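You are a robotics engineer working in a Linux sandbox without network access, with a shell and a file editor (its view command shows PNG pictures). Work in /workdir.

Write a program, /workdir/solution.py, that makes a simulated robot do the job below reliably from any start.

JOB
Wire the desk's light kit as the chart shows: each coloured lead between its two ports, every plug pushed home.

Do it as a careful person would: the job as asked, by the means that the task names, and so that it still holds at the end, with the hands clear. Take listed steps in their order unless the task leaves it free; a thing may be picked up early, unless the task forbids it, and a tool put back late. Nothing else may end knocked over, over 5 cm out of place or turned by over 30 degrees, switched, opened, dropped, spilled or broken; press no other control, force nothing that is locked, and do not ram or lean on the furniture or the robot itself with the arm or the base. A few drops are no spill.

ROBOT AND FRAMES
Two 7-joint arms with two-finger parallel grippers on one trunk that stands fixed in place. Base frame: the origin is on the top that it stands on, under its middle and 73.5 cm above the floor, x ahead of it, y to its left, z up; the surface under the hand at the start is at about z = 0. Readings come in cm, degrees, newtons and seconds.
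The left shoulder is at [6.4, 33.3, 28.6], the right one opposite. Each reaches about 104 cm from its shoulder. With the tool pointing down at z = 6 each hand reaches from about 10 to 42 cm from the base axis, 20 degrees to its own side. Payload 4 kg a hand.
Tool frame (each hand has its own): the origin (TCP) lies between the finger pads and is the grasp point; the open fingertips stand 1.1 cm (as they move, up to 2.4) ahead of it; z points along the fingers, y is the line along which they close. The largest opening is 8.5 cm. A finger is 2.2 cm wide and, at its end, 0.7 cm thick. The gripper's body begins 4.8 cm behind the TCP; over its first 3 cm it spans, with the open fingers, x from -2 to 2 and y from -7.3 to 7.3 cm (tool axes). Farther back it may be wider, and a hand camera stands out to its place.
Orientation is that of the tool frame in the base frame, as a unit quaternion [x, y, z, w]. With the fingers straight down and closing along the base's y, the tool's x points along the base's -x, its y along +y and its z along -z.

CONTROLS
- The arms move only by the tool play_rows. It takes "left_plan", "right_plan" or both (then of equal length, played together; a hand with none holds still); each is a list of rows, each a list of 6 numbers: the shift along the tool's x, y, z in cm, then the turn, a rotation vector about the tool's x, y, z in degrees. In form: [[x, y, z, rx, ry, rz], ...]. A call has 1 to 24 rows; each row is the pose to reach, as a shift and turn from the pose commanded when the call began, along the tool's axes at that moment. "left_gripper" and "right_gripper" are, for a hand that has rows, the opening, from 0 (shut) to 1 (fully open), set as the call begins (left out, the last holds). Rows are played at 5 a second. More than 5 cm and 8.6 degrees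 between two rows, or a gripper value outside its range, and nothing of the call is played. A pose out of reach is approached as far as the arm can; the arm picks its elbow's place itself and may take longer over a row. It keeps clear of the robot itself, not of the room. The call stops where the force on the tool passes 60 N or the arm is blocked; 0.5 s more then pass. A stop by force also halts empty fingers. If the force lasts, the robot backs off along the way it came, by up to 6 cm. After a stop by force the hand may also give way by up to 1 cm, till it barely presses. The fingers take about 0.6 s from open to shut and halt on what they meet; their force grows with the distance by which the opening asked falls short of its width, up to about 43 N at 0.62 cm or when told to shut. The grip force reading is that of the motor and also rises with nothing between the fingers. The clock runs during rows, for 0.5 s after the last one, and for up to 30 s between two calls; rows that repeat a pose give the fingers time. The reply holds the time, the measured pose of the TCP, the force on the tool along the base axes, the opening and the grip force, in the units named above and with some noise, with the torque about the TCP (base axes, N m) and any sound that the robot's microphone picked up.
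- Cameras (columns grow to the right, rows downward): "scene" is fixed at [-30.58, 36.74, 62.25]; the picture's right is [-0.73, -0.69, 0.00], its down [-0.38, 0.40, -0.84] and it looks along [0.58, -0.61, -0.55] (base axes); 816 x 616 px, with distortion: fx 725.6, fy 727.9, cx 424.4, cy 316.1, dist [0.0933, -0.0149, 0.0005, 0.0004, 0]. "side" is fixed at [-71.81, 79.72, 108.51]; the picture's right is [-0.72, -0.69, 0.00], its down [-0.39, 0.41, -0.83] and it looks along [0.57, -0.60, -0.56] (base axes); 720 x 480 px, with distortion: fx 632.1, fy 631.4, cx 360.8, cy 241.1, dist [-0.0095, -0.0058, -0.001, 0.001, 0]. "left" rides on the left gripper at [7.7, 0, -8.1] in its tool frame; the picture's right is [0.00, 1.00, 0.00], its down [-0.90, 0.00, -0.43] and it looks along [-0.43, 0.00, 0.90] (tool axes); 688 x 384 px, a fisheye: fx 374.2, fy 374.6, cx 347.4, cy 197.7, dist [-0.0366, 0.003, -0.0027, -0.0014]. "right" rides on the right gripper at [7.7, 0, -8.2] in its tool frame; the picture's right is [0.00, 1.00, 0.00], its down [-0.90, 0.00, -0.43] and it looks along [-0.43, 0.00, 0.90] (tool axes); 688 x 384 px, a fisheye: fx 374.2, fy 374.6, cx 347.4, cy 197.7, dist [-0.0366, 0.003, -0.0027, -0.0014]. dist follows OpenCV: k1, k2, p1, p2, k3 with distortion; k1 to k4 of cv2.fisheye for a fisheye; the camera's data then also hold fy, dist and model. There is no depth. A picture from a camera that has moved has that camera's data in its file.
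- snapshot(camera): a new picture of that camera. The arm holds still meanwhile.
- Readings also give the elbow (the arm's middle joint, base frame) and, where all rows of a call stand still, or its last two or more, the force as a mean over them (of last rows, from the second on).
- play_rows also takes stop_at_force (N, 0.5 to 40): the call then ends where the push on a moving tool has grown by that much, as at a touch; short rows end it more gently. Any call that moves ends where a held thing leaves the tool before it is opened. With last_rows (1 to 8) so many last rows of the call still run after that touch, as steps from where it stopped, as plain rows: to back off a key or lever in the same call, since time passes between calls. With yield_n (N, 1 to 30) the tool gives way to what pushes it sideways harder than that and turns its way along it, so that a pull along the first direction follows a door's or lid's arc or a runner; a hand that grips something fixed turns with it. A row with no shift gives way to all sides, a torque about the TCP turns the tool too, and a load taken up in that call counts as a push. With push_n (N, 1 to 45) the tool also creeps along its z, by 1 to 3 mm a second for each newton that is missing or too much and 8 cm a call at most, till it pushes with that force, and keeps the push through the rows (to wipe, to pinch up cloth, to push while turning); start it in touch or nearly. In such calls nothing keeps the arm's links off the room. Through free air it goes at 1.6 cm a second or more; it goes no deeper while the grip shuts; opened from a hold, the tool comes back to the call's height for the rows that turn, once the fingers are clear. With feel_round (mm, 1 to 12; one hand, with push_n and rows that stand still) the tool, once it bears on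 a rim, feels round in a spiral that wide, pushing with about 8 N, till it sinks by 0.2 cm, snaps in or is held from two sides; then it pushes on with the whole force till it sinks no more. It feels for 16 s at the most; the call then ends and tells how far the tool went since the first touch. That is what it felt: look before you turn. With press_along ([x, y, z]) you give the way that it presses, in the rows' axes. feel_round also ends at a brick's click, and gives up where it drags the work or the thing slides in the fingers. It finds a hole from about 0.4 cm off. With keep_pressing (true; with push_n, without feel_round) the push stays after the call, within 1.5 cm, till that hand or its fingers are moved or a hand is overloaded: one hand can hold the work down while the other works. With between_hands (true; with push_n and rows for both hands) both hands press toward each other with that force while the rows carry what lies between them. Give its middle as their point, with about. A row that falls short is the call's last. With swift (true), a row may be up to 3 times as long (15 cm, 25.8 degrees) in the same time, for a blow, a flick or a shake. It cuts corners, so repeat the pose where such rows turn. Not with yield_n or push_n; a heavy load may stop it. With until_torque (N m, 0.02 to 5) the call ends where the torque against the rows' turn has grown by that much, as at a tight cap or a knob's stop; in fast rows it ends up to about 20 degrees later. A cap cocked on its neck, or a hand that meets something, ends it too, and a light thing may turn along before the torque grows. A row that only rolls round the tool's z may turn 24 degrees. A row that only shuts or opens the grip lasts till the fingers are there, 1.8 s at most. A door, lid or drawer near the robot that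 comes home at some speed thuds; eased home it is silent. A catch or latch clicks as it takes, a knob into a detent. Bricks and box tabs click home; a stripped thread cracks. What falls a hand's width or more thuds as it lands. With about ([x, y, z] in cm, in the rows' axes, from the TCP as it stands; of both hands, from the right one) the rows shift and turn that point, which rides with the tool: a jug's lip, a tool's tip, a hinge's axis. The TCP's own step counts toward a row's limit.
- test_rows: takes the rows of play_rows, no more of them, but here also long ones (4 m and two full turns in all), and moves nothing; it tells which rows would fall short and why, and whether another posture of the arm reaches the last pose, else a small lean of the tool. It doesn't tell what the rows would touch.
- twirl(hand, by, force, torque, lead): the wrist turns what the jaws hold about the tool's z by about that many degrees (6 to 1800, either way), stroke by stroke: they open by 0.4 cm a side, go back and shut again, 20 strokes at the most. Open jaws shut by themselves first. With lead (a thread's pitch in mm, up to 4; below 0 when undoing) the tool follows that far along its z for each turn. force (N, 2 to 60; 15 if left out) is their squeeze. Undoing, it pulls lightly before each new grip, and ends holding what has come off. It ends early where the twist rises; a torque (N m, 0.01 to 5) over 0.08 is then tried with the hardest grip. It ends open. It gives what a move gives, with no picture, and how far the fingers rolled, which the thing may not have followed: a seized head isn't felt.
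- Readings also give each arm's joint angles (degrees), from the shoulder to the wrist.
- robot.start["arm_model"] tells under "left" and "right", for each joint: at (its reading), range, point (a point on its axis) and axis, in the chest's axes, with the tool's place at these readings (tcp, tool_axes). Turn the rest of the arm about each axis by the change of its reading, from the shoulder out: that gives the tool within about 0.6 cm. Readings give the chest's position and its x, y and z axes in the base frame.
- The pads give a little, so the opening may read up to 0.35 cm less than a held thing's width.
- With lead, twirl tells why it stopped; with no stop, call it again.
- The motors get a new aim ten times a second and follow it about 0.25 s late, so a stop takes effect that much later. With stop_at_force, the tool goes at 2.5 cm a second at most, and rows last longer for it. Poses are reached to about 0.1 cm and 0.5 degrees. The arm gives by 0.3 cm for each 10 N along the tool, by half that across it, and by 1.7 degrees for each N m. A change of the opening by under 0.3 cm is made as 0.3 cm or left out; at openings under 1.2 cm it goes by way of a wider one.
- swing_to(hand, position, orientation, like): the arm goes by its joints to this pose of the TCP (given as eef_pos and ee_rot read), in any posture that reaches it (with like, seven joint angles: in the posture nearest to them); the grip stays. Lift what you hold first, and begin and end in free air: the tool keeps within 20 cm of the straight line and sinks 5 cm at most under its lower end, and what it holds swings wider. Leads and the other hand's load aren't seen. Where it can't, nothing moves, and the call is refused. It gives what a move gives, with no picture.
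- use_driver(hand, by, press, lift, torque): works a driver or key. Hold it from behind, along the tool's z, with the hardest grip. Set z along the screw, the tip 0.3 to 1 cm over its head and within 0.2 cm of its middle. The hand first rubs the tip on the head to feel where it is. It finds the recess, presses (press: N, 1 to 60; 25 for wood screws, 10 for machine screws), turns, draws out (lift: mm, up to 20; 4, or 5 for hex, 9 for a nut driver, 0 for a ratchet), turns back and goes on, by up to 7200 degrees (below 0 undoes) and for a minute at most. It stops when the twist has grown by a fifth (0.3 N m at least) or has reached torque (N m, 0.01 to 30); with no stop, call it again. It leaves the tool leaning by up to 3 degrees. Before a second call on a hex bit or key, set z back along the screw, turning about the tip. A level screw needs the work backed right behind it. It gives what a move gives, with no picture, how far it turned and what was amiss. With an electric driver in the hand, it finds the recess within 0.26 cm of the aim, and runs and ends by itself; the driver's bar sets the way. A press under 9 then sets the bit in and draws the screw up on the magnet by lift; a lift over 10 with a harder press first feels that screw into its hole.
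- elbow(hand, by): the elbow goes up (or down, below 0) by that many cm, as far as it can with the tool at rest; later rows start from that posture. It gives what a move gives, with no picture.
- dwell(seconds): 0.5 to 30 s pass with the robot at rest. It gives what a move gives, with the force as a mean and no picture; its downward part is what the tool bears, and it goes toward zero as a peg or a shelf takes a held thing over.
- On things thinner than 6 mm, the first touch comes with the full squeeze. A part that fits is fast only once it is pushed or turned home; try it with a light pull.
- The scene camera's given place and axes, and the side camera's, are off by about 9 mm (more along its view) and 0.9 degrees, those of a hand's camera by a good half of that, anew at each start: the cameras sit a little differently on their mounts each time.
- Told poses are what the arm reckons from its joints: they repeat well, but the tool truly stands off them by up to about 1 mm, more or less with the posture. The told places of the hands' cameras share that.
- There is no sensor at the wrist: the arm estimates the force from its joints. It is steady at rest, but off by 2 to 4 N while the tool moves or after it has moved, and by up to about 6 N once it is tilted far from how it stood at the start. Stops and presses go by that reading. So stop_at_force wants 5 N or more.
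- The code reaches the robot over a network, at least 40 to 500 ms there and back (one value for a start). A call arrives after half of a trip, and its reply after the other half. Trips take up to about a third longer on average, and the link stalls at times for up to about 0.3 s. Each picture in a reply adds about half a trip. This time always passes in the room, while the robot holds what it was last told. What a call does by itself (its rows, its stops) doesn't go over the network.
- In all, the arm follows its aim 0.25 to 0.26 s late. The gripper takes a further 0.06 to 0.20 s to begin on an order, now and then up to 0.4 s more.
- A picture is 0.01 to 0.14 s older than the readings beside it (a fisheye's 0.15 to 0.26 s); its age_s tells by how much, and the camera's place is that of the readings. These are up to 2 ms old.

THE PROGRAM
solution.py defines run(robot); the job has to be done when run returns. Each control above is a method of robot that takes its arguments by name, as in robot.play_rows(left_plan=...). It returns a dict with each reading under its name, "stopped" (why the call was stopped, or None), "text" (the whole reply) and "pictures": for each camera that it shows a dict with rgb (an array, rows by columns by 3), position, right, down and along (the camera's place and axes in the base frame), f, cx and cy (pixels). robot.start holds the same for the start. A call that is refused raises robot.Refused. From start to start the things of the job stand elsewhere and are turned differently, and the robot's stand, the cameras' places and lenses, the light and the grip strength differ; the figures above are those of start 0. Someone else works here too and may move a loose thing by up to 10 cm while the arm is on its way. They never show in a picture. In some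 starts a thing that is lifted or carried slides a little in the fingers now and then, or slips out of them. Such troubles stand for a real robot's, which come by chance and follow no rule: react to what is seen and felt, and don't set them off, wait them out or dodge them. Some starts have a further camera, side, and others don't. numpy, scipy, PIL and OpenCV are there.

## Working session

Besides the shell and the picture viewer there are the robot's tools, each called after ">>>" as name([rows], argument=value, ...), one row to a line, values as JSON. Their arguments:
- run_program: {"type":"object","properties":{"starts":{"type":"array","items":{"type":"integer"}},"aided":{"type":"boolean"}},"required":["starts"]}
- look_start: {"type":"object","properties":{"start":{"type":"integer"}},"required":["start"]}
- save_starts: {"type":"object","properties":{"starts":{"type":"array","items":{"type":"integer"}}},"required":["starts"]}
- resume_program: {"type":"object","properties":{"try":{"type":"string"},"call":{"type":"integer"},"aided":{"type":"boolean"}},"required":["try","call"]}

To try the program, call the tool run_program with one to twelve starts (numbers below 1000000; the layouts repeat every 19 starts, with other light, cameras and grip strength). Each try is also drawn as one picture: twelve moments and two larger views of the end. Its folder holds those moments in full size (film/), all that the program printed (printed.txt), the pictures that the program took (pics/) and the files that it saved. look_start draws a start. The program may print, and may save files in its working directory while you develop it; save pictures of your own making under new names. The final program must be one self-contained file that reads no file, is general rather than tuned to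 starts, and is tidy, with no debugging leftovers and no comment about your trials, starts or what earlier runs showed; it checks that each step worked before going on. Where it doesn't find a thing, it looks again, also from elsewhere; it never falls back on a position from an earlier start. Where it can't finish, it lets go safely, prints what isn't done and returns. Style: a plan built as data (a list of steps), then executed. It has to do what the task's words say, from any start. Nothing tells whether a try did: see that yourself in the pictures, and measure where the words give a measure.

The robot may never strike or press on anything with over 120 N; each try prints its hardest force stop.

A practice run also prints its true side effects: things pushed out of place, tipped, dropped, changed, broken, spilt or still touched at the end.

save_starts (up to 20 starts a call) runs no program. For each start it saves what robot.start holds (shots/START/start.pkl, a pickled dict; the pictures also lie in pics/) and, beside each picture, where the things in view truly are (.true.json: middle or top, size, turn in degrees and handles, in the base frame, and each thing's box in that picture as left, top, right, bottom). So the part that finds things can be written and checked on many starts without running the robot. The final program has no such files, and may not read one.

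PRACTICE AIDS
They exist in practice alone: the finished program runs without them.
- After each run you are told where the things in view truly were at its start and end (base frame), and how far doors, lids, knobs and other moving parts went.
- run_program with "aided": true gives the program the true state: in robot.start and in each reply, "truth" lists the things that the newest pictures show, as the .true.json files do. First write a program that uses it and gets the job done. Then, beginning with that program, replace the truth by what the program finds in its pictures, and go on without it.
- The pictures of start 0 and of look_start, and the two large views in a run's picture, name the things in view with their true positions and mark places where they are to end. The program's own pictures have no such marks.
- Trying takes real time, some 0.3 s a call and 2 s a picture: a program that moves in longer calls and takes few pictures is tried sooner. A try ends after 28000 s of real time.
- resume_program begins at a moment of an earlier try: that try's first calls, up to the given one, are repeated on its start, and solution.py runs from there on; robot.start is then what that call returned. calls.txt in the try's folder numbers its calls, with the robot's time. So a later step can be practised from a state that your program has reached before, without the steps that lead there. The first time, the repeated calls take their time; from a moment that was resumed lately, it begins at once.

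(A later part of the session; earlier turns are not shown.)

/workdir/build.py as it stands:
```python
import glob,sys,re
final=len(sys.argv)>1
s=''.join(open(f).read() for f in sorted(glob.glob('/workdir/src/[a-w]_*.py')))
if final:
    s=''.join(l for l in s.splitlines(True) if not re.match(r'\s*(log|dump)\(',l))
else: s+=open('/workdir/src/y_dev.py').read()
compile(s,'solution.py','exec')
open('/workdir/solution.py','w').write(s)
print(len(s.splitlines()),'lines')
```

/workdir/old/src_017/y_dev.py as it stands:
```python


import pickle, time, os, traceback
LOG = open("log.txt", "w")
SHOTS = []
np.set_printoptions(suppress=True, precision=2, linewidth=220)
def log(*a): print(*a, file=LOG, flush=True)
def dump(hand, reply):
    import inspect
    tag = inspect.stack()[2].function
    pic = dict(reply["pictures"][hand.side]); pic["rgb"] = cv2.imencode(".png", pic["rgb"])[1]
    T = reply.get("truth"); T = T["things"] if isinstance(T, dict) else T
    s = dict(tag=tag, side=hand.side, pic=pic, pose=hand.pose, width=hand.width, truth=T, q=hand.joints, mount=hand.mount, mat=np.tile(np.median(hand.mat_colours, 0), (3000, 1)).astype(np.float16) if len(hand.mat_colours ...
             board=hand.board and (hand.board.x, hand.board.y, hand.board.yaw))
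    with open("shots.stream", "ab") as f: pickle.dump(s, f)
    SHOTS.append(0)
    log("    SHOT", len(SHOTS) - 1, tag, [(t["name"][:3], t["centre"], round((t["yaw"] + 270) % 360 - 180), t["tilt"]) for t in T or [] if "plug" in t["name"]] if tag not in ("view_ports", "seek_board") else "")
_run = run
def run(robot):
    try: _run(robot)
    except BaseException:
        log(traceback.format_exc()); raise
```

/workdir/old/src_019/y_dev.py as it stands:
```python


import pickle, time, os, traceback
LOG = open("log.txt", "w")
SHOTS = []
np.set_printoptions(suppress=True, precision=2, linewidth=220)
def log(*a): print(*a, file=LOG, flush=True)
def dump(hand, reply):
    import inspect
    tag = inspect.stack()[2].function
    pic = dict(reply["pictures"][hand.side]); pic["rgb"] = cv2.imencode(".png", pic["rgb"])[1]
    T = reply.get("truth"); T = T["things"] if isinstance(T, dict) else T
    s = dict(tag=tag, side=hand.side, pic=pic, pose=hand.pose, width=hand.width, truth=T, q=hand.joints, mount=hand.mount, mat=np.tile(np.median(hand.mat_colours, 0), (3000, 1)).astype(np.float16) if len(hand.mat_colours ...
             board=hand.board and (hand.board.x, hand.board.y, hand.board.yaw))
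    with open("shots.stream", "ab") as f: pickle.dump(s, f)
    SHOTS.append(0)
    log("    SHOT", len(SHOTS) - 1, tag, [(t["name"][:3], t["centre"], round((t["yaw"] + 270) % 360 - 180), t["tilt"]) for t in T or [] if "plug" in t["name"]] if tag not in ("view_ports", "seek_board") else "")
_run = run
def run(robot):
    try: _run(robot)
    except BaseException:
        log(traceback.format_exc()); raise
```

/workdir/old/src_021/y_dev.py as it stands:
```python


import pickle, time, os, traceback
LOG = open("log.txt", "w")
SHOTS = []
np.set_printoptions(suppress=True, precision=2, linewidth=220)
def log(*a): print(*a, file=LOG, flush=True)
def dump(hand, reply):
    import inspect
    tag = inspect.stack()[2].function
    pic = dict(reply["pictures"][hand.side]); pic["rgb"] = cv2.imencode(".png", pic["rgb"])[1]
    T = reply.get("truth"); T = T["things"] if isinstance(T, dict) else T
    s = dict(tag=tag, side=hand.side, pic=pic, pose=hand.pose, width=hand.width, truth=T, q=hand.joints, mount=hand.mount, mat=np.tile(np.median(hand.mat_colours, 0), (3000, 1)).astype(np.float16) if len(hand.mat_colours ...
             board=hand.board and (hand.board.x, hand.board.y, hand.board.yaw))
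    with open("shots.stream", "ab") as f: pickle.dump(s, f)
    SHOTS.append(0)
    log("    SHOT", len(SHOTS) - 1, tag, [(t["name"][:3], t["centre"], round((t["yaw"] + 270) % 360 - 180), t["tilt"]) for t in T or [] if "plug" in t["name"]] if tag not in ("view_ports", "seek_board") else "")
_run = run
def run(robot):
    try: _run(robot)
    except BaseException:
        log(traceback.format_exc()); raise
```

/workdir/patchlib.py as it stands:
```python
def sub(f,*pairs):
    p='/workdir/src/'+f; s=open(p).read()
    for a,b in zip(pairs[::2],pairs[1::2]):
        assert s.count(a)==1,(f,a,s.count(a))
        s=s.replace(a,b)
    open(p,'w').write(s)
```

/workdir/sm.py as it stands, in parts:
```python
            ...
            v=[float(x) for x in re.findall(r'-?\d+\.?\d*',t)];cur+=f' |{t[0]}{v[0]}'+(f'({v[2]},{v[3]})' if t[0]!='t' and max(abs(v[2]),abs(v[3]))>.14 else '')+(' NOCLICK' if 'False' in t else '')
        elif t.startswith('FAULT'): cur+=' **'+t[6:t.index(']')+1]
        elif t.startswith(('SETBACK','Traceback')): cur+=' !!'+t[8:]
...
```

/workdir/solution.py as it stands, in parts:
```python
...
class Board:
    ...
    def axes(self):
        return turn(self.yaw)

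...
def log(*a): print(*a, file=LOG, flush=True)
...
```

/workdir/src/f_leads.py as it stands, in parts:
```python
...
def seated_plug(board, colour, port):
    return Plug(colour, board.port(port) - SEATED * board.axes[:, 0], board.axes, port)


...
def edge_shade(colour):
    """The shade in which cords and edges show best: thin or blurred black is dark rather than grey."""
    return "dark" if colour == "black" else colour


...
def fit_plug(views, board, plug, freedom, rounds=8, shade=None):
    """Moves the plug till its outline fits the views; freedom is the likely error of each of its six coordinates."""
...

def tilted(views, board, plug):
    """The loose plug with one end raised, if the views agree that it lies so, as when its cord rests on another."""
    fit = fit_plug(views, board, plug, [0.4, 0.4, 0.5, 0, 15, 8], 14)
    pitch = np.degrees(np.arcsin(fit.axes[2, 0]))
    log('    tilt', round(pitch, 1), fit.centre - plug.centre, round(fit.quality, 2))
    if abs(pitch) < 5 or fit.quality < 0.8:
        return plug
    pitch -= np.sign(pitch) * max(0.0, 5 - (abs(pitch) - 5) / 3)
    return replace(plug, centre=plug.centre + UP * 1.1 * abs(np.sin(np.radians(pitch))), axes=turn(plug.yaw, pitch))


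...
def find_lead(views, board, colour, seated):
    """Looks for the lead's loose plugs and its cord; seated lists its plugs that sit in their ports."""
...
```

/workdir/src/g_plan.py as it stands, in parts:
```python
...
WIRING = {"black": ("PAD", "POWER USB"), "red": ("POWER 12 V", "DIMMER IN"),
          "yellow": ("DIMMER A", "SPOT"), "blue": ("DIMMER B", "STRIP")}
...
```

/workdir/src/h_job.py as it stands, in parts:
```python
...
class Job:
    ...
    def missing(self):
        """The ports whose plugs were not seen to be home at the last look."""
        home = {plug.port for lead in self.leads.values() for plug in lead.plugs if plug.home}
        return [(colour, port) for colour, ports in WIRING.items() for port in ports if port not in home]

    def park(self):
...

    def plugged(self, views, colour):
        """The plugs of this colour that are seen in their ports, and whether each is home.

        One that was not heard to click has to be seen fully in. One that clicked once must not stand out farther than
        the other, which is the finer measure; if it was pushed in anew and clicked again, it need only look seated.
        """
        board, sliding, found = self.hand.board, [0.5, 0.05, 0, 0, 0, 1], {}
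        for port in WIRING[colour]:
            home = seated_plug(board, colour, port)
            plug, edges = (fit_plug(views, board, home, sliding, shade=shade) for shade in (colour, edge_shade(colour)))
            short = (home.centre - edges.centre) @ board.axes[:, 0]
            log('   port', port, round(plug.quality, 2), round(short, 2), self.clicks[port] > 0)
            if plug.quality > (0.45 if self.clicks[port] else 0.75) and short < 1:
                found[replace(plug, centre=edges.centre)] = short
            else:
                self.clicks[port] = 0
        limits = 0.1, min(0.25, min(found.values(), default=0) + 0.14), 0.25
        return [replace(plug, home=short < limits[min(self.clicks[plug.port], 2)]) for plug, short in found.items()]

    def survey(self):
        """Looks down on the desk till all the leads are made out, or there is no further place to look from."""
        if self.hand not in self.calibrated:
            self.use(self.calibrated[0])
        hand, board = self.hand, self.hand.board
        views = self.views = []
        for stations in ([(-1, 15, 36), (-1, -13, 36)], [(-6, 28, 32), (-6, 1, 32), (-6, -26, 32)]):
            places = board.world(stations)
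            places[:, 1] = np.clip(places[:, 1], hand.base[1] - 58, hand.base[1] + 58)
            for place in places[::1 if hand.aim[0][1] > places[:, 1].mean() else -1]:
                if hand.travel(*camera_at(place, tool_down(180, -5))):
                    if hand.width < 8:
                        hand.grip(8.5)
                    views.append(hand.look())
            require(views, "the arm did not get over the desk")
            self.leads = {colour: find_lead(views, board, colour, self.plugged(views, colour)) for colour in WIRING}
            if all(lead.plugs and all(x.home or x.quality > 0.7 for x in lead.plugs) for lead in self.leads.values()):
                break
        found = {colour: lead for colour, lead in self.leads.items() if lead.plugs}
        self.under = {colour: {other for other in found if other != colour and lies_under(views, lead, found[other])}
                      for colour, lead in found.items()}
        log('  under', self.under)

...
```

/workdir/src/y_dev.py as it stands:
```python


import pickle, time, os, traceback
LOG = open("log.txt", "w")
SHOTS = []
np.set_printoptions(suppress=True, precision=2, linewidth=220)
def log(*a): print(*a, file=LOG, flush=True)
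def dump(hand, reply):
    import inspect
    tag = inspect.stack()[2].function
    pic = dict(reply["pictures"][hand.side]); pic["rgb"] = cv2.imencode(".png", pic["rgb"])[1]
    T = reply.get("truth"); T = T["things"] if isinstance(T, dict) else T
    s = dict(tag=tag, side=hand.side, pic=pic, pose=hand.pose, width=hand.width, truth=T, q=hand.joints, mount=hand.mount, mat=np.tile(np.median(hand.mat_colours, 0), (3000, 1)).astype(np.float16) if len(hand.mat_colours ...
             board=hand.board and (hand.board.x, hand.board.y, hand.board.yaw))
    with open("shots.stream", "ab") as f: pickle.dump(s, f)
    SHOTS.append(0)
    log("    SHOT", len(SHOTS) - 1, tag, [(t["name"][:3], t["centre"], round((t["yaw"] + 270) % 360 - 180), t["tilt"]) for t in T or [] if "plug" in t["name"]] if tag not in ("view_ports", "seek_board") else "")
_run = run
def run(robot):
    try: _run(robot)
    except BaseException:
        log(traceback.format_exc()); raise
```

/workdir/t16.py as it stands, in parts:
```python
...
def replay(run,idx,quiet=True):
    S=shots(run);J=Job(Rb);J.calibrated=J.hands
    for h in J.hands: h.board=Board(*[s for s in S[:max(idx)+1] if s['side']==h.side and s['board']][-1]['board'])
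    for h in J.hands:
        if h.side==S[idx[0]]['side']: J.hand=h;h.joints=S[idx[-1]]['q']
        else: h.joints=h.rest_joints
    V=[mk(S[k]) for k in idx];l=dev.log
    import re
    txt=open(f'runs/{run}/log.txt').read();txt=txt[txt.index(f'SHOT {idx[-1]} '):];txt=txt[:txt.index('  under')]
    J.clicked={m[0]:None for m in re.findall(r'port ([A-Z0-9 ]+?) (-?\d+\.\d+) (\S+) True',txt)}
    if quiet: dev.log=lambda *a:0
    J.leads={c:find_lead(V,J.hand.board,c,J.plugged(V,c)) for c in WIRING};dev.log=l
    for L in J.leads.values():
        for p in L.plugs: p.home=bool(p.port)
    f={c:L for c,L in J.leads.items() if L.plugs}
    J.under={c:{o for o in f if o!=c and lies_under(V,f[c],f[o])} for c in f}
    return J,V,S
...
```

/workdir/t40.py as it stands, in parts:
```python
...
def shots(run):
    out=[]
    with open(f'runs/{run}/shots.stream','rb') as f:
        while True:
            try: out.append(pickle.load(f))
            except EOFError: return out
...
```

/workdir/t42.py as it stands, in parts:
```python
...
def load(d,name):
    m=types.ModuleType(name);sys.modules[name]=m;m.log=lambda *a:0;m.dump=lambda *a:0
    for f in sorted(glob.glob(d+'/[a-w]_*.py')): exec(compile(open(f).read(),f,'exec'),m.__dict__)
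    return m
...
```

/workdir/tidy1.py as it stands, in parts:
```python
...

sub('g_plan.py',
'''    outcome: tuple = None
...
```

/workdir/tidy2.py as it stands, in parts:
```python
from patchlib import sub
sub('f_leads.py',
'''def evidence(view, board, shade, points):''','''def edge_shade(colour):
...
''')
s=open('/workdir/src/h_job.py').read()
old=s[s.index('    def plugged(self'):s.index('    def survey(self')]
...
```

```bash
cd /workdir; sed -i "s/cur+=' \*\*'+t\[6:t.index('\]')+1\]/cur+=' **'+t[6:t.find(']')+1 or None]/" sm.py; python sm.py 022 | grep -v "SHIFT\|^    0" | sed -E 's/ [lr] -?[0-9]+,-?[0-9]+,-?[0-9]+ [RF]~? o[0-9.]+//' | cut -c1-80 | tr '\n' ';' | sed 's/==/\n==/g'
```

```text
== 022_start1; bla POWER USB |t-0.04 |p-0.06; red POWER 12 V |t0.45 |p-0.04; red DIMMER IN |t0.01 |p0.0; blu DIMMER B |t-0.02 |p-0.03; blu STRIP |t0.7 |p-0.02 **pull STRIP 0.28; blu STRIP |t0.44 |p-0.05; yel DIMMER A |t0.52 |p-0.0; bla PAD |t0.43 |p-0.06 **pull PAD 0.26; bla PAD |t0.44 |p-0.03; yel SPOT |t0.47 |p-0.03 **pull SPOT 0.22; yel SPOT |t0.34 |p-0.12;
== 022_start11; blu STRIP r-10 |t0.63 |p-0.09 **pull STRIP 0.3; blu DIMMER B |t0.34 |p-0.12; yel DIMMER A |t0.37 |p-0.07; blu STRIP |t0.38 |p-0.17; yel SPOT r-10 |REFUSED |REFUSED |REFUSED |tilt -5.0 q0.97 |t0.52 |p-0.07; bla POWER USB |tilt 4.6 q0.95 |t0.0 |p-0.02; bla PAD |t-0.05 |p-0.07 **pull PAD 0.36; bla PAD |t0.22 |p-0.01; red POWER 12 V |t-0.05 |p-0.05; red DIMMER IN |t-0.06 |p-0.07;
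== 022_start17; blu STRIP |t0.48 |p0.04 **pull STRIP 0.26; blu DIMMER B |t0.56 |p0.09 **pull DIMMER B 0.24; yel DIMMER A |t0.05 |p0.03 **pull DIMMER A 0.32; yel SPOT |t-0.01 |p-0.03; yel DIMMER A |t0.5 |p0.03; bla PAD !!bring it slipped out of the fingers; bla PAD |tilt -5.0 q0.93 |t-0.02 |p-0.11 **pull PAD 0.28; bla PAD |t0.46 |p-0.01; red DIMMER IN |t0.45 |p-0.08; bla POWER USB |t0.03 |p0.02; red POWER 12 V |t0.44 |p-0.03;
== 022_start357; bla PAD |t0.09 |p0.06; bla POWER USB |t0.58 |p0.06 **pull POWER USB 0.33; bla POWER USB |held x-0.19 z-0.13 p0.0 q0.96 |t0.28 |p0.08; red DIMMER IN |t-0.0 |p-0.01 **pull DIMMER IN 0.22; red POWER 12 V |held x0.12 z0.03 p0.0 q0.84 |t-0.15 |p-0.19; red DIMMER IN |t-0.03 |p-0.05; yel SPOT |t0.45 |p-0.08 **pull SPOT 0.23; blu STRIP |t0.33 |p-0.16 **pull STRIP 0.57; blu DIMMER B |t0.41 |p-0.05; yel DIMMER A |t0.1 |p0.0; yel SPOT |t0.39 |p-0.01; blu STRIP |held x-0.27 z-0.05 p0.0 q0.95 |t0.25 |p0.21 NOCLICK |p-0.4;
== 022_start6; blu STRIP |t-0.06 |p-0.1(0.17,-0.01) **pull STRIP 1.65; blu DIMMER B |t0.54 |p-0.1 **pull DIMMER B 0.32; blu STRIP |t0.82 |f-0.15(0.14,0.16) |p-0.11(0.15,0.08); blu DIMMER B |t0.41 |p-0.07; yel DIMMER A |t-0.02 |p-0.03 **pull DIMMER A 0.34; yel SPOT |t0.68 |p-0.07 **pull SPOT 0.3; yel DIMMER A |t0.43 |p-0.07; yel SPOT |t-0.05 |p-0.07; bla PAD |t-0.04 |p-0.08; bla POWER USB |t-0.09 |p-0.12 **pull POWER USB 0.35; bla POWER USB |t0.5 |p0.02; red POWER 12 V |t-0.01 |p-0.04 **pull POWER 12 V 0.28; red DIMMER IN |t0.51 |p0.03 **pull DIMMER IN 0.31; red DIMMER IN |t0.43 |p-0.04; red POWER 12 V |t0.01 |p-0.03;
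```

```bash
cd /workdir; cat > t52.py <<'E'
import pickle,numpy as np,collections,glob,re
R=pickle.load(open('seated_0.pkl','rb'))+pickle.load(open('seated_1.pkl','rb'));G=collections.defaultdict(dict)
for r in R: G[r[0],r[1]][r[2]]=r[3]
for prior in ([-0.05],[0.0],[0.0,0.0]):
  for yb in (0.08,):
    X=[]
    for k,g in G.items():
        g={p:x-yb*(p in('DIMMER A','SPOT')) for p,x in g.items()};m=np.median([*g.values(),*prior])
        X+=[(round(float(x-m),2),k[0][:3]+k[0][9:],p,len(g)) for p,x in g.items()]
    bad=[x for x in X if x[1]=='021357' and x[2]=='PAD'];good=sorted([x for x in X if x not in bad],reverse=True)
    print(prior,yb,len(good),'worst good',good[:6],'\n   faulty',[x[0] for x in bad])
E
python t52.py
```

```text
[-0.05] 0.08 2762 worst good [(0.12, '017146', 'PAD', 4), (0.12, '016262', 'SPOT', 6), (0.11, '016262', 'SPOT', 5), (0.11, '016145', 'DIMMER A', 6), (0.1, '021349', 'PAD', 8), (0.1, '02018', 'SPOT', 6)] 
   faulty [0.08, 0.17, 0.19, 0.17, 0.16, 0.19, 0.17, 0.17, 0.24, 0.19]
[0.0] 0.08 2762 worst good [(0.1, '021349', 'PAD', 8), (0.1, '02018', 'SPOT', 6), (0.1, '016262', 'SPOT', 7), (0.1, '016262', 'PAD', 7), (0.1, '016145', 'DIMMER A', 8), (0.09, '016262', 'SPOT', 7)] 
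   faulty [0.06, 0.12, 0.17, 0.17, 0.16, 0.19, 0.17, 0.17, 0.24, 0.19]
[0.0, 0.0] 0.08 2762 worst good [(0.1, '016262', 'SPOT', 7), (0.1, '016262', 'PAD', 7), (0.09, '021349', 'PAD', 8), (0.09, '02018', 'SPOT', 6), (0.09, '016262', 'SPOT', 7), (0.09, '016262', 'SPOT', 6)] 
   faulty [0.12, 0.12, 0.14, 0.14, 0.15, 0.19, 0.16, 0.16, 0.23, 0.19]
```

```bash
cd /workdir; cat > tidy3.py <<'E'
from patchlib import sub
s=open('/workdir/src/h_job.py').read()
old=s[s.index('    def plugged(self'):s.index('    def survey(self')]
sub('h_job.py',old,'''    def plugged(self, views):
        """The plugs that are seen in their ports, and whether each is home.

        One that was not heard to click has to be seen fully in. One that clicked once must not stand out farther than
        the others, which is the finer measure; if it was pushed in anew and clicked again, it need only look seated.
        """
        found = {}
        for colour, port in CONNECTIONS:
            plug, short = standing_out(views, self.hand.board, colour, port)
            log('   port', port, round(plug.quality, 2), round(short, 2), self.clicks[port] > 0)
            if plug.quality > (0.45 if self.clicks[port] else 0.75) and short < 1:
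                found[plug] = short
            else:
                self.clicks[port] = 0
        limits = 0.1, min(0.25, np.median([0, *found.values()]) + 0.13), 0.25
        return [replace(plug, home=short < limits[min(self.clicks[plug.port], 2)]) for plug, short in found.items()]

''',
'''            self.leads = {colour: find_lead(views, board, colour, self.plugged(views, colour)) for colour in WIRING}
''','''            seated = self.plugged(views)
            self.leads = {colour: find_lead(views, board, colour, [plug for plug in seated if plug.colour == colour])
                          for colour in WIRING}
''',
'''        return [(colour, port) for colour, ports in WIRING.items() for port in ports if port not in home]
''','''        return [(colour, port) for colour, port in CONNECTIONS if port not in home]
''')
sub('g_plan.py','''FEET = ''','''CONNECTIONS = [(colour, port) for colour, ports in WIRING.items() for port in ports]
FEET = ''')
sub('f_leads.py','''def tilted(views''','''def standing_out(views, board, colour, port):
    """The plug that fits the views best at a port, and how far it is from home. Blur makes bright yellow look longer."""
    home, sliding = seated_plug(board, colour, port), [0.5, 0.05, 0, 0, 0, 1]
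    plug, edges = (fit_plug(views, board, home, sliding, shade=shade) for shade in (colour, edge_shade(colour)))
    short = (home.centre - edges.centre) @ board.axes[:, 0] - 0.08 * (colour == "yellow")
    return replace(plug, centre=edges.centre), short


def tilted(views''')
sub('f_leads.py','and how far it is from home. Blur makes bright yellow look longer.','and how far it is from home. Blur makes yellow look longer.')
E
python tidy3.py && python build.py final && python unused.py && awk 'length>120 {print FNR": "$0}' solution.py; python build.py
python - <<'E'
s=open('/workdir/t16.py').read()
s=s.replace("J.clicked={m[0]:None for m in re.findall(r'port ([A-Z0-9 ]+?) (-?\\d+\\.\\d+) (\\S+) True',txt)}","J.clicks=Counter(m[0] for m in re.findall(r'port ([A-Z0-9 ]+?) (-?\\d+\\.\\d+) (\\S+) True',txt))")
s=s.replace("J.leads={c:find_lead(V,J.hand.board,c,J.plugged(V,c)) for c in WIRING}","J.seated=J.plugged(V);J.leads={c:find_lead(V,J.hand.board,c,[p for p in J.seated if p.colour==c]) for c in WIRING}")
s=s.replace("    for L in J.leads.values():\n        for p in L.plugs: p.home=bool(p.port)\n","")
open('/workdir/t16.py','w').write(s)
E
cat > t53.py <<'E'
from t16 import *
for d in sorted(glob.glob('runs/02[12]_*')):
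    run=d[5:];S=shots(run);k=len(S)
    J,V,_=replay(run,[k-2,k-1]);print(run,len(J.seated),'not home:',J.missing())
E
python t53.py | tr '\n' ';'
```

```text
1601 lines
def run
1644 lines
021_start343 8 not home: [];021_start344 8 not home: [];021_start345 8 not home: [];021_start346 8 not home: [];021_start347 8 not home: [];021_start348 8 not home: [];021_start349 8 not home: [];021_start351 8 not home: [];021_start352 8 not home: [];021_start353 8 not home: [];021_start355 8 not home: [];021_start357 8 not home: [('black', 'PAD')];022_start1 8 not home: [];022_start11 8 not home: [];022_start17 8 not home: [('blue', 'DIMMER B'), ('blue', 'STRIP')];022_start357 8 not home: [];022_start6 8 not home: [];
```

```bash
cd /workdir; cp -r src old/src_023; python build.py; cp solution.py old/solution_023.py; grep -c "FAULT" solution.py
```

```text
1644 lines
0
```

>>> run_program(starts=[361,362,363,369,372,373,374,375,376,377,378,379])

```text
start 361: the program ran to its end; ended at 613 s after 279 calls; force stops 0; side effects: none; picture: runs/023_start361/film.png
truly, at the start (base frame, cm): black lead middle [15.4, -0.6, 0.3]; black plug middle [17.2, 11.8, 0.6], turned -13.0 degrees; black plug middle [19.2, -12.5, 0.6], turned -158.0 degrees; red lead middle [21.1, 1.2, 0.3]; red plug middle [23.9, 13.4, 0.7], turned -17.0 degrees; red plug middle [23.9, -11.0, 0.7], turned -163.0 degrees; yellow lead middle [18.2, -31.8, 0.3]; yellow plug middle [19.9, -19.5, 0.7], turned -12.0 degrees; yellow plug middle [22.0, -43.8, 0.7], turned -158.0 degrees; blue lead middle [26.5, -16.4, 0.3]; blue plug middle [29.9, -4.3, 0.7], turned -20.0 degrees; blue plug middle [28.6, -28.7, 0.7], turned -166.0 degrees; amber bulb middle [41.5, -56.3, 4.7],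 turned -90.0 degrees; white bulb middle [33.5, -56.3, 4.7], turned -90.0 degrees; amber bulb middle [25.5, -56.3, 4.7], turned -90.0 degrees; end cap middle [42.5, -62.8, 1.4], turned -90.0 degrees
truly, at the end (base frame, cm): black lead middle [23.9, 6.6, 3.0]; black plug middle [31.0, 11.0, 3.7], turned -90.0 degrees; black plug middle [31.0, 2.2, 3.7], turned -90.0 degrees; red lead middle [23.9, -7.6, 2.8]; red plug middle [31.0, -3.8, 3.7], turned -90.0 degrees; red plug middle [31.0, -11.5, 3.6], turned -90.0 degrees; yellow lead middle [24.1, -21.6, 2.9]; yellow plug middle [31.0, -16.0, 3.7], turned -90.0 degrees; yellow plug middle [31.0, -27.0, 3.7], turned -90.0 degrees; blue lead middle [24.3, -26.7, 3.2]; blue plug middle [31.0, -20.5, 3.7], turned -90.0 degrees; blue plug middle [31.0, -33.1, 3.7], turned -90.0 degrees; amber bulb middle [25.5, -56.3, 4.7], turned -90.0 degrees; white bulb middle [33.5, -56.3, 4.7], turned -90.0 degrees; white bulb middle [17.5, -56.3, 4.7], turned -90.0 degrees; amber bulb middle [41.5, -56.3, 4.7], turned -90.0 degrees
All four leads are wired as the chart shows, with every plug home.

start 362: the program ran to its end; ended at 615 s after 301 calls; force stops 0; side effects: none; picture: runs/023_start362/film.png
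truly, at the start (base frame, cm): black lead middle [13.1, -7.1, 0.3]; black plug middle [14.0, 5.4, 0.6], turned -9.0 degrees; black plug middle [17.6, -18.7, 0.6], turned -154.0 degrees; red lead middle [15.7, 3.5, 0.3]; red plug middle [19.4, 15.6, 0.7], turned -22.0 degrees; red plug middle [17.2, -8.6, 0.7], turned -168.0 degrees; yellow lead middle [27.4, -17.5, 0.3]; yellow plug middle [30.0, -5.3, 0.7], turned -16.0 degrees; yellow plug middle [30.3, -29.7, 0.7], turned -162.0 degrees; blue lead middle [25.9, -26.1, 0.4]; blue plug middle [28.1, -13.7, 0.7], turned -13.0 degrees; blue plug middle [29.0, -38.2, 0.7], turned -161.0 degrees; amber bulb middle [41.5, -51.3, 4.7], turned -90.0 degrees; white bulb middle [33.5, -51.3, 4.7], turned -90.0 degrees; amber bulb middle [25.5, -51.3, 4.7], turned -90.0 degrees; bulb holder middle [29.5, -51.3, 1.3], turned -90.0 degrees
truly, at the end (base frame, cm): black lead middle [24.6, 9.7, 3.2]; black plug middle [31.0, 16.0, 3.7], turned -90.0 degrees; black plug middle [31.0, 7.2, 3.7], turned -90.0 degrees; red lead middle [25.1, 0.0, 2.8]; red plug middle [31.0, 1.3, 3.6], turned -92.0 degrees; red plug middle [31.0, -6.4, 3.7], turned -92.0 degrees; yellow lead middle [24.1, -16.7, 2.9]; yellow plug middle [31.0, -11.0, 3.7], turned -90.0 degrees; yellow plug middle [31.0, -22.0, 3.8], turned -90.0 degrees; blue lead middle [24.3, -21.8, 3.1]; blue plug middle [31.0, -15.5, 3.7], turned -89.0 degrees; blue plug middle [31.0, -28.1, 3.7], turned -90.0 degrees; amber bulb middle [25.5, -51.3, 4.7], turned -90.0 degrees; white bulb middle [33.5, -51.3, 4.7], turned -90.0 degrees; white bulb middle [17.5, -51.3, 4.7], turned -90.0 degrees; amber bulb middle [41.5, -51.3, 4.7], turned -90.0 degrees
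All four leads are wired as the chart shows, with every plug home.

start 363: the program ran to its end; ended at 546 s after 261 calls; force stops 0; side effects: none; picture: runs/023_start363/film.png
truly, at the start (base frame, cm): black lead middle [27.3, 5.8, 0.3]; black plug middle [29.4, 18.1, 0.6], turned -14.0 degrees; black plug middle [30.6, -6.2, 0.6], turned -160.0 degrees; red lead middle [11.0, -6.7, 0.4]; red plug middle [11.2, 5.8, 0.7], turned -5.0 degrees; red plug middle [16.3, -18.0, 0.7], turned -150.0 degrees; yellow lead middle [13.4, -20.1, 0.3]; yellow plug middle [18.4, -8.7, 0.7], turned -28.0 degrees; yellow plug middle [13.7, -32.6, 0.7], turned -174.0 degrees; blue lead middle [22.2, -24.7, 0.3]; blue plug middle [24.1, -12.3, 0.7], turned -13.0 degrees; blue plug middle [25.8, -36.6, 0.7], turned -159.0 degrees; amber bulb middle [41.5, -51.3, 4.7], turned -90.0 degrees; white bulb middle [33.5, -51.3, 4.7], turned -90.0 degrees; amber bulb middle [25.5, -51.3, 4.7], turned -90.0 degrees; end cap middle [42.5, -57.8, 1.4], turned -90.0 degrees
truly, at the end (base frame, cm): black lead middle [23.9, 11.7, 2.8]; black plug middle [31.0, 16.0, 3.7], turned -90.0 degrees; black plug middle [31.0, 7.2, 3.6], turned -90.0 degrees; red lead middle [23.9, -2.6, 3.0]; red plug middle [31.0, 1.2, 3.7], turned -90.0 degrees; red plug middle [31.0, -6.5, 3.7], turned -90.0 degrees; yellow lead middle [24.2, -16.2, 2.9]; yellow plug middle [31.0, -11.0, 3.7], turned -90.0 degrees; yellow plug middle [31.0, -22.0, 3.7], turned -90.0 degrees; blue lead middle [24.4, -21.8, 2.6]; blue plug middle [31.0, -15.5, 3.6], turned -89.0 degrees; blue plug middle [31.0, -28.1, 3.7], turned -90.0 degrees; amber bulb middle [25.5, -51.3, 4.7], turned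 -90.0 degrees; white bulb middle [33.5, -51.3, 4.7], turned -90.0 degrees; white bulb middle [17.5, -51.3, 4.7], turned -90.0 degrees; amber bulb middle [41.5, -51.3, 4.7], turned -90.0 degrees
All four leads are wired as the chart shows, with every plug home.

start 369: the program ran to its end; ended at 597 s after 284 calls; force stops 0; side effects: none; picture: runs/023_start369/film.png
truly, at the start (base frame, cm): black lead middle [27.5, -8.2, 0.3]; black plug middle [30.1, 3.9, 0.6], turned -17.0 degrees; black plug middle [30.4, -20.4, 0.6], turned -162.0 degrees; red lead middle [11.8, -13.7, 0.3]; red plug middle [16.7, -2.2, 0.7], turned -27.0 degrees; red plug middle [12.4, -26.2, 0.7], turned -173.0 degrees; yellow lead middle [14.5, -31.5, 0.3]; yellow plug middle [19.5, -20.1, 0.7], turned -28.0 degrees; yellow plug middle [15.0, -44.0, 0.7], turned -173.0 degrees; blue lead middle [24.8, -40.7, 0.3]; blue plug middle [26.5, -28.3, 0.7], turned -12.0 degrees; blue plug middle [28.7, -52.5, 0.7], turned -158.0 degrees; amber bulb middle [41.5, -66.3, 4.7], turned -90.0 degrees; white bulb middle [33.5, -66.3, 4.7], turned -90.0 degrees; amber bulb middle [25.5, -66.3, 4.7], turned -90.0 degrees; end cap middle [42.5, -72.8, 1.4], turned -90.0 degrees
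truly, at the end (base frame, cm): black lead middle [23.9, -3.4, 3.0]; black plug middle [31.0, 1.0, 3.7], turned -90.0 degrees; black plug middle [31.0, -7.8, 3.7], turned -90.0 degrees; red lead middle [23.9, -17.3, 2.8]; red plug middle [31.0, -13.8, 3.7], turned -90.0 degrees; red plug middle [31.0, -21.5, 3.7], turned -90.0 degrees; yellow lead middle [24.1, -31.4, 3.1]; yellow plug middle [31.0, -26.0, 3.7], turned -90.0 degrees; yellow plug middle [31.0, -37.0, 3.7], turned -90.0 degrees; blue lead middle [24.4, -36.8, 2.9]; blue plug middle [31.0, -30.5, 3.7], turned -90.0 degrees; blue plug middle [31.0, -43.1, 3.7], turned -90.0 degrees; amber bulb middle [25.5, -66.3, 4.7], turned -90.0 degrees; white bulb middle [33.5, -66.3, 4.7], turned -90.0 degrees; white bulb middle [17.5, -66.3, 4.7], turned -90.0 degrees; castor holder middle [29.8, 61.7, 1.7], turned -90.0 degrees
All four leads are wired as the chart shows, with every plug home.

start 372: the program ran to its end; ended at 549 s after 275 calls; force stops 0; side effects: none; picture: runs/023_start372/film.png
truly, at the start (base frame, cm): black lead middle [26.9, -3.0, 0.3]; black plug middle [30.6, 9.0, 0.6], turned -21.0 degrees; black plug middle [28.8, -15.3, 0.6], turned -167.0 degrees; red lead middle [17.5, -3.7, 0.3]; red plug middle [19.8, 8.6, 0.7], turned -15.0 degrees; red plug middle [20.7, -15.8, 0.7], turned -161.0 degrees; yellow lead middle [17.2, -35.7, 0.3]; yellow plug middle [21.9, -24.2, 0.7], turned -24.0 degrees; yellow plug middle [17.9, -48.1, 0.7], turned -171.0 degrees; blue lead middle [18.1, -29.3, 0.5]; blue plug middle [13.9, -17.5, 0.7], turned 14.0 degrees; blue plug middle [26.9, -38.3, 0.7], turned -133.0 degrees; white bulb middle [33.5, -61.3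, 4.7], turned -90.0 degrees; amber bulb middle [41.5, -61.3, 4.7], turned -90.0 degrees; amber bulb middle [25.5, -61.3, 4.7], turned -90.0 degrees; bulb holder middle [29.5, -61.3, 1.3], turned -90.0 degrees
truly, at the end (base frame, cm): black lead middle [23.9, 1.6, 3.0]; black plug middle [31.0, 6.0, 3.7], turned -90.0 degrees; black plug middle [31.0, -2.8, 3.7], turned -90.0 degrees; red lead middle [23.9, -12.7, 3.0]; red plug middle [31.0, -8.8, 3.7], turned -90.0 degrees; red plug middle [31.0, -16.5, 3.7], turned -90.0 degrees; yellow lead middle [24.1, -26.5, 3.1]; yellow plug middle [31.0, -21.0, 3.7], turned -90.0 degrees; yellow plug middle [31.0, -32.0, 3.7], turned -90.0 degrees; blue lead middle [24.4, -31.9, 2.9]; blue plug middle [31.0, -25.5, 3.7], turned -90.0 degrees; blue plug middle [31.0, -38.1, 3.7], turned -90.0 degrees; amber bulb middle [25.5, -61.3, 4.7], turned -90.0 degrees; white bulb middle [33.5, -61.3, 4.7], turned -90.0 degrees; white bulb middle [17.5, -61.3, 4.7], turned -90.0 degrees; amber bulb middle [41.5, -61.3, 4.7], turned -90.0 degrees
All four leads are wired as the chart shows, with every plug home.

start 373: the program ran to its end; ended at 649 s after 301 calls; force stops 0; side effects: none; picture: runs/023_start373/film.png
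truly, at the start (base frame, cm): black lead middle [25.0, -13.2, 0.3]; black plug middle [27.8, -1.0, 0.6], turned -17.0 degrees; black plug middle [27.8, -25.4, 0.6], turned -163.0 degrees; red lead middle [18.5, -10.5, 0.3]; red plug middle [23.4, 1.0, 0.7], turned -27.0 degrees; red plug middle [19.1, -23.0, 0.7], turned -173.0 degrees; yellow lead middle [17.5, -45.0, 0.3]; yellow plug middle [19.6, -32.7, 0.7], turned -14.0 degrees; yellow plug middle [20.9, -57.0, 0.7], turned -160.0 degrees; blue lead middle [24.6, -46.1, 0.3]; blue plug middle [29.5, -34.6, 0.7], turned -27.0 degrees; blue plug middle [25.2, -58.6, 0.7], turned -173.0 degrees; white bulb middle [33.5, -71.3, 4.7], turned -90.0 degrees; amber bulb middle [41.5, -71.3, 4.7], turned -90.0 degrees; amber bulb middle [25.5, -71.3, 4.7], turned -90.0 degrees; castor socket middle [37.6, 9.4, 2.0], turned -90.0 degrees
truly, at the end (base frame, cm): black lead middle [23.9, -8.4, 2.8]; black plug middle [31.0, -4.0, 3.7], turned -90.0 degrees; black plug middle [31.0, -12.8, 3.6], turned -90.0 degrees; red lead middle [23.9, -22.6, 2.6]; red plug middle [31.0, -18.8, 3.6], turned -90.0 degrees; red plug middle [31.0, -26.5, 3.7], turned -90.0 degrees; yellow lead middle [24.1, -36.5, 2.9]; yellow plug middle [31.0, -31.0, 3.7], turned -90.0 degrees; yellow plug middle [31.0, -42.0, 3.6], turned -90.0 degrees; blue lead middle [24.4, -41.9, 2.8]; blue plug middle [31.0, -35.5, 3.7], turned -90.0 degrees; blue plug middle [31.0, -48.1, 3.7], turned -90.0 degrees; amber bulb middle [25.5, -71.3, 4.7], turned -90.0 degrees; castor holder middle [29.8, 56.7, 1.7], turned -90.0 degrees; white bulb middle [33.5, -71.3, 4.7], turned -90.0 degrees; white bulb middle [17.5, -71.3, 4.7], turned -90.0 degrees
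All four leads are wired as the chart shows, with every plug home.

start 374: the program ran to its end; ended at 535 s after 251 calls; force stops 0; side effects: none; picture: runs/023_start374/film.png
truly, at the start (base frame, cm): black lead middle [15.0, -2.2, 1.0]; black plug middle [17.3, 10.0, 0.6], turned -15.0 degrees; black plug middle [18.0, -14.3, 0.6], turned -161.0 degrees; red lead middle [18.3, 5.2, 0.3]; red plug middle [20.4, 17.7, 0.7], turned -15.0 degrees; red plug middle [21.2, -6.7, 0.7], turned -161.0 degrees; yellow lead middle [14.8, -17.8, 0.3]; yellow plug middle [14.9, -5.3, 0.7], turned -5.0 degrees; yellow plug middle [20.1, -29.2, 0.7], turned -151.0 degrees; blue lead middle [25.4, -22.5, 0.3]; blue plug middle [30.1, -10.9, 0.7], turned -27.0 degrees; blue plug middle [26.2, -35.0, 0.7], turned -172.0 degrees; amber bulb middle [41.5, -51.3, 4.7], turned -90.0 degrees; white bulb middle [33.5, -51.3, 4.7], turned -90.0 degrees; end cap middle [42.5, -57.8, 1.4], turned -90.0 degrees; bulb holder middle [29.5, -51.3, 1.3], turned -90.0 degrees
truly, at the end (base frame, cm): black lead middle [23.9, 11.7, 3.4]; black plug middle [31.0, 16.0, 3.6], turned -90.0 degrees; black plug middle [31.0, 7.2, 3.7], turned -90.0 degrees; red lead middle [24.0, -3.4, 2.8]; red plug middle [31.0, 1.2, 3.7], turned -90.0 degrees; red plug middle [31.0, -6.5, 3.6], turned -90.0 degrees; yellow lead middle [24.1, -16.5, 3.1]; yellow plug middle [31.0, -11.0, 3.7], turned -90.0 degrees; yellow plug middle [31.0, -22.0, 3.7], turned -90.0 degrees; blue lead middle [24.4, -21.9, 2.9]; blue plug middle [31.0, -15.5, 3.7], turned -89.0 degrees; blue plug middle [31.0, -28.1, 3.7], turned -90.0 degrees; amber bulb middle [25.5, -51.3, 4.7], turned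 -90.0 degrees; white bulb middle [33.5, -51.3, 4.7], turned -90.0 degrees; white bulb middle [17.5, -51.3, 4.7], turned -90.0 degrees; amber bulb middle [41.5, -51.3, 4.7], turned -90.0 degrees
All four leads are wired as the chart shows, with every plug home.

start 375: the program ran to its end; ended at 557 s after 259 calls; force stops 0; side effects: none; picture: runs/023_start375/film.png
truly, at the start (base frame, cm): black lead middle [26.9, 1.7, 0.3]; black plug middle [29.7, 13.8, 0.6], turned -17.0 degrees; black plug middle [29.6, -10.5, 0.6], turned -163.0 degrees; red lead middle [10.8, -6.0, 0.3]; red plug middle [16.2, 5.3, 0.7], turned -30.0 degrees; red plug middle [10.8, -18.5, 0.7], turned -176.0 degrees; yellow lead middle [13.5, -20.5, 0.3]; yellow plug middle [15.4, -8.2, 0.7], turned -13.0 degrees; yellow plug middle [17.1, -32.5, 0.7], turned -159.0 degrees; blue lead middle [25.0, -29.0, 0.3]; blue plug middle [29.5, -17.3, 0.7], turned -26.0 degrees; blue plug middle [25.9, -41.4, 0.7], turned -171.0 degrees; amber bulb middle [41.5, -56.3, 4.7], turned -90.0 degrees; white bulb middle [33.5, -56.3, 4.7], turned -90.0 degrees; amber bulb middle [25.5, -56.3, 4.7], turned -90.0 degrees; end cap middle [42.5, -62.8, 1.4], turned -90.0 degrees
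truly, at the end (base frame, cm): black lead middle [23.9, 6.6, 3.0]; black plug middle [31.0, 11.0, 3.7], turned -90.0 degrees; black plug middle [31.0, 2.2, 3.7], turned -90.0 degrees; red lead middle [23.9, -7.6, 3.0]; red plug middle [31.0, -3.8, 3.7], turned -90.0 degrees; red plug middle [31.0, -11.5, 3.7], turned -90.0 degrees; yellow lead middle [24.1, -21.3, 3.0]; yellow plug middle [31.0, -16.0, 3.7], turned -90.0 degrees; yellow plug middle [31.0, -27.0, 3.7], turned -90.0 degrees; blue lead middle [24.4, -26.9, 2.8]; blue plug middle [31.0, -20.5, 3.7], turned -90.0 degrees; blue plug middle [31.0, -33.1, 3.7], turned -90.0 degrees; amber bulb middle [25.5, -56.3, 4.7], turned -90.0 degrees; white bulb middle [33.5, -56.3, 4.7], turned -90.0 degrees; white bulb middle [17.5, -56.3, 4.7], turned -90.0 degrees; amber bulb middle [41.5, -56.3, 4.7], turned -90.0 degrees
All four leads are wired as the chart shows, with every plug home.

start 376: the program ran to its end; ended at 660 s after 317 calls; force stops 0; side effects: none; picture: runs/023_start376/film.png
truly, at the start (base frame, cm): black lead middle [21.9, -3.8, 0.3]; black plug middle [25.0, 8.3, 0.6], turned -19.0 degrees; black plug middle [24.3, -16.0, 0.6], turned -164.0 degrees; red lead middle [8.2, -7.5, 0.3]; red plug middle [7.9, 5.0, 0.7], turned -3.0 degrees; red plug middle [13.9, -18.7, 0.7], turned -149.0 degrees; yellow lead middle [16.1, -35.8, 0.3]; yellow plug middle [18.9, -23.6, 0.7], turned -17.0 degrees; yellow plug middle [18.9, -48.0, 0.7], turned -163.0 degrees; blue lead middle [22.5, -36.9, 0.3]; blue plug middle [24.8, -24.6, 0.7], turned -15.0 degrees; blue plug middle [25.7, -49.0, 0.7], turned -161.0 degrees; amber bulb middle [36.5, -61.3, 4.7],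 turned -90.0 degrees; white bulb middle [28.5, -61.3, 4.7], turned -90.0 degrees; end cap middle [37.5, -67.8, 1.4], turned -90.0 degrees; amber bulb middle [20.5, -61.3, 4.7], turned -90.0 degrees
truly, at the end (base frame, cm): black lead middle [18.9, 1.6, 3.0]; black plug middle [26.0, 6.0, 3.7], turned -90.0 degrees; black plug middle [26.0, -2.8, 3.7], turned -90.0 degrees; red lead middle [18.9, -12.9, 2.8]; red plug middle [26.0, -8.8, 3.7], turned -89.0 degrees; red plug middle [26.0, -16.5, 3.7], turned -90.0 degrees; yellow lead middle [19.1, -26.6, 3.0]; yellow plug middle [26.0, -21.0, 3.7], turned -90.0 degrees; yellow plug middle [26.0, -32.0, 3.7], turned -90.0 degrees; blue lead middle [19.4, -31.9, 2.7]; blue plug middle [26.0, -25.5, 3.7], turned -90.0 degrees; blue plug middle [26.0, -38.1, 3.7], turned -90.0 degrees; white bulb middle [28.5, -61.3, 4.7], turned -90.0 degrees; amber bulb middle [20.5, -61.3, 4.7], turned -90.0 degrees; amber bulb middle [36.5, -61.3, 4.7], turned -90.0 degrees; white bulb middle [12.5, -61.3, 4.7], turned -90.0 degrees
All four leads are wired as the chart shows, with every plug home.

start 377: the program ran to its end; ended at 548 s after 265 calls; force stops 0; side effects: none; picture: runs/023_start377/film.png
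truly, at the start (base frame, cm): black lead middle [14.4, 2.3, 0.3]; black plug middle [15.3, 14.7, 0.6], turned -9.0 degrees; black plug middle [18.9, -9.4, 0.6], turned -156.0 degrees; red lead middle [10.7, -3.3, 0.5]; red plug middle [18.2, 6.6, 0.7], turned -43.0 degrees; red plug middle [8.4, -15.5, 0.7], turned 173.0 degrees; yellow lead middle [13.2, -22.4, 0.3]; yellow plug middle [12.9, -9.9, 0.7], turned -3.0 degrees; yellow plug middle [18.7, -33.6, 0.7], turned -149.0 degrees; blue lead middle [24.7, -25.3, 0.3]; blue plug middle [25.5, -12.8, 0.7], turned -8.0 degrees; blue plug middle [29.4, -36.9, 0.7], turned -154.0 degrees; amber bulb middle [41.5, -51.3, 4.7], turned -90.0 degrees; white bulb middle [33.5, -51.3, 4.7], turned -90.0 degrees; amber bulb middle [25.5, -51.3, 4.7], turned -90.0 degrees; bulb holder middle [29.5, -51.3, 1.3], turned -90.0 degrees
truly, at the end (base frame, cm): black lead middle [23.9, 11.6, 3.0]; black plug middle [31.0, 16.0, 3.7], turned -90.0 degrees; black plug middle [31.0, 7.2, 3.7], turned -90.0 degrees; red lead middle [24.0, -2.2, 3.0]; red plug middle [31.0, 1.2, 3.7], turned -90.0 degrees; red plug middle [31.0, -6.5, 3.7], turned -90.0 degrees; yellow lead middle [24.1, -16.5, 3.0]; yellow plug middle [31.0, -11.0, 3.7], turned -90.0 degrees; yellow plug middle [31.0, -22.0, 3.7], turned -90.0 degrees; blue lead middle [24.4, -21.8, 2.8]; blue plug middle [31.0, -15.5, 3.7], turned -90.0 degrees; blue plug middle [31.0, -28.1, 3.7], turned -90.0 degrees; amber bulb middle [25.5, -51.3, 4.7], turned -90.0 degrees; white bulb middle [33.5, -51.3, 4.7], turned -90.0 degrees; white bulb middle [17.5, -51.3, 4.7], turned -90.0 degrees; amber bulb middle [41.5, -51.3, 4.7], turned -90.0 degrees
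All four leads are wired as the chart shows, with every plug home.

start 378: the program ran to its end; ended at 659 s after 304 calls; force stops 0; side effects: none; picture: runs/023_start378/film.png
truly, at the start (base frame, cm): black lead middle [26.3, 5.9, 0.3]; black plug middle [29.4, 18.0, 0.6], turned -16.0 degrees; black plug middle [29.0, -6.1, 0.6], turned -158.0 degrees; red lead middle [23.6, 10.8, 0.5]; red plug middle [22.0, 23.1, 0.7], turned 3.0 degrees; red plug middle [30.6, 0.4, 0.7], turned -142.0 degrees; yellow lead middle [13.1, -16.3, 0.3]; yellow plug middle [17.3, -4.5, 0.7], turned -24.0 degrees; yellow plug middle [14.4, -28.7, 0.7], turned -170.0 degrees; blue lead middle [23.4, -26.8, 0.3]; blue plug middle [26.4, -14.7, 0.7], turned -18.0 degrees; blue plug middle [25.9, -39.1, 0.7], turned -164.0 degrees; amber bulb middle [41.5, -51.3, 4.7], turned -90.0 degrees; white bulb middle [33.5, -51.3, 4.7], turned -90.0 degrees; amber bulb middle [25.5, -51.3, 4.7], turned -90.0 degrees; bulb holder middle [29.5, -51.3, 1.3], turned -90.0 degrees
truly, at the end (base frame, cm): black lead middle [23.9, 11.7, 3.0]; black plug middle [31.0, 16.0, 3.7], turned -90.0 degrees; black plug middle [31.0, 7.2, 3.7], turned -90.0 degrees; red lead middle [23.9, -2.6, 3.1]; red plug middle [31.0, 1.2, 3.7], turned -90.0 degrees; red plug middle [31.0, -6.5, 3.7], turned -90.0 degrees; yellow lead middle [24.1, -16.5, 2.9]; yellow plug middle [31.0, -11.0, 3.7], turned -90.0 degrees; yellow plug middle [31.0, -22.0, 3.6], turned -90.0 degrees; blue lead middle [24.4, -21.9, 2.7]; blue plug middle [31.0, -15.5, 3.7], turned -90.0 degrees; blue plug middle [31.0, -28.1, 3.6], turned -90.0 degrees; amber bulb middle [25.5, -51.3, 4.7], turned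 -90.0 degrees; white bulb middle [33.5, -51.3, 4.7], turned -90.0 degrees; white bulb middle [17.5, -51.3, 4.7], turned -90.0 degrees; amber bulb middle [41.5, -51.3, 4.7], turned -90.0 degrees
All four leads are wired as the chart shows, with every plug home.

start 379: the program ran to its end; ended at 665 s after 323 calls; force stops 0; side effects: none; picture: runs/023_start379/film.png
truly, at the start (base frame, cm): black lead middle [26.5, -3.4, 0.3]; black plug middle [28.5, 8.9, 0.6], turned -14.0 degrees; black plug middle [30.1, -15.4, 0.6], turned -159.0 degrees; red lead middle [15.7, -3.6, 0.3]; red plug middle [21.4, 7.5, 0.7], turned -32.0 degrees; red plug middle [15.3, -16.1, 0.7], turned -177.0 degrees; yellow lead middle [17.3, -32.0, 0.3]; yellow plug middle [22.2, -20.5, 0.7], turned -28.0 degrees; yellow plug middle [17.8, -44.5, 0.7], turned -173.0 degrees; blue lead middle [24.6, -35.0, 0.3]; blue plug middle [28.5, -23.2, 0.7], turned -23.0 degrees; blue plug middle [26.1, -47.4, 0.7], turned -169.0 degrees; amber bulb middle [41.5, -61.3, 4.7], turned -90.0 degrees; white bulb middle [33.5, -61.3, 4.7], turned -90.0 degrees; amber bulb middle [25.5, -61.3, 4.7], turned -90.0 degrees; bulb holder middle [29.5, -61.3, 1.3], turned -90.0 degrees
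truly, at the end (base frame, cm): black lead middle [23.9, 1.6, 3.0]; black plug middle [31.0, 6.0, 3.7], turned -90.0 degrees; black plug middle [31.0, -2.8, 3.7], turned -90.0 degrees; red lead middle [23.9, -12.5, 2.9]; red plug middle [31.0, -8.8, 3.7], turned -90.0 degrees; red plug middle [31.0, -16.5, 3.7], turned -90.0 degrees; yellow lead middle [24.1, -26.2, 3.1]; yellow plug middle [31.0, -21.0, 3.7], turned -90.0 degrees; yellow plug middle [31.0, -32.0, 3.7], turned -90.0 degrees; blue lead middle [24.4, -31.8, 2.9]; blue plug middle [31.0, -25.5, 3.7], turned -90.0 degrees; blue plug middle [31.0, -38.1, 3.7], turned -90.0 degrees; amber bulb middle [25.5, -61.3, 4.7], turned -90.0 degrees; white bulb middle [33.5, -61.3, 4.7], turned -90.0 degrees; white bulb middle [17.5, -61.3, 4.7], turned -90.0 degrees; amber bulb middle [41.5, -61.3, 4.7], turned -90.0 degrees
bring: the lead is caught, or the arm can't go on
All four leads are wired as the chart shows, with every plug home.
```

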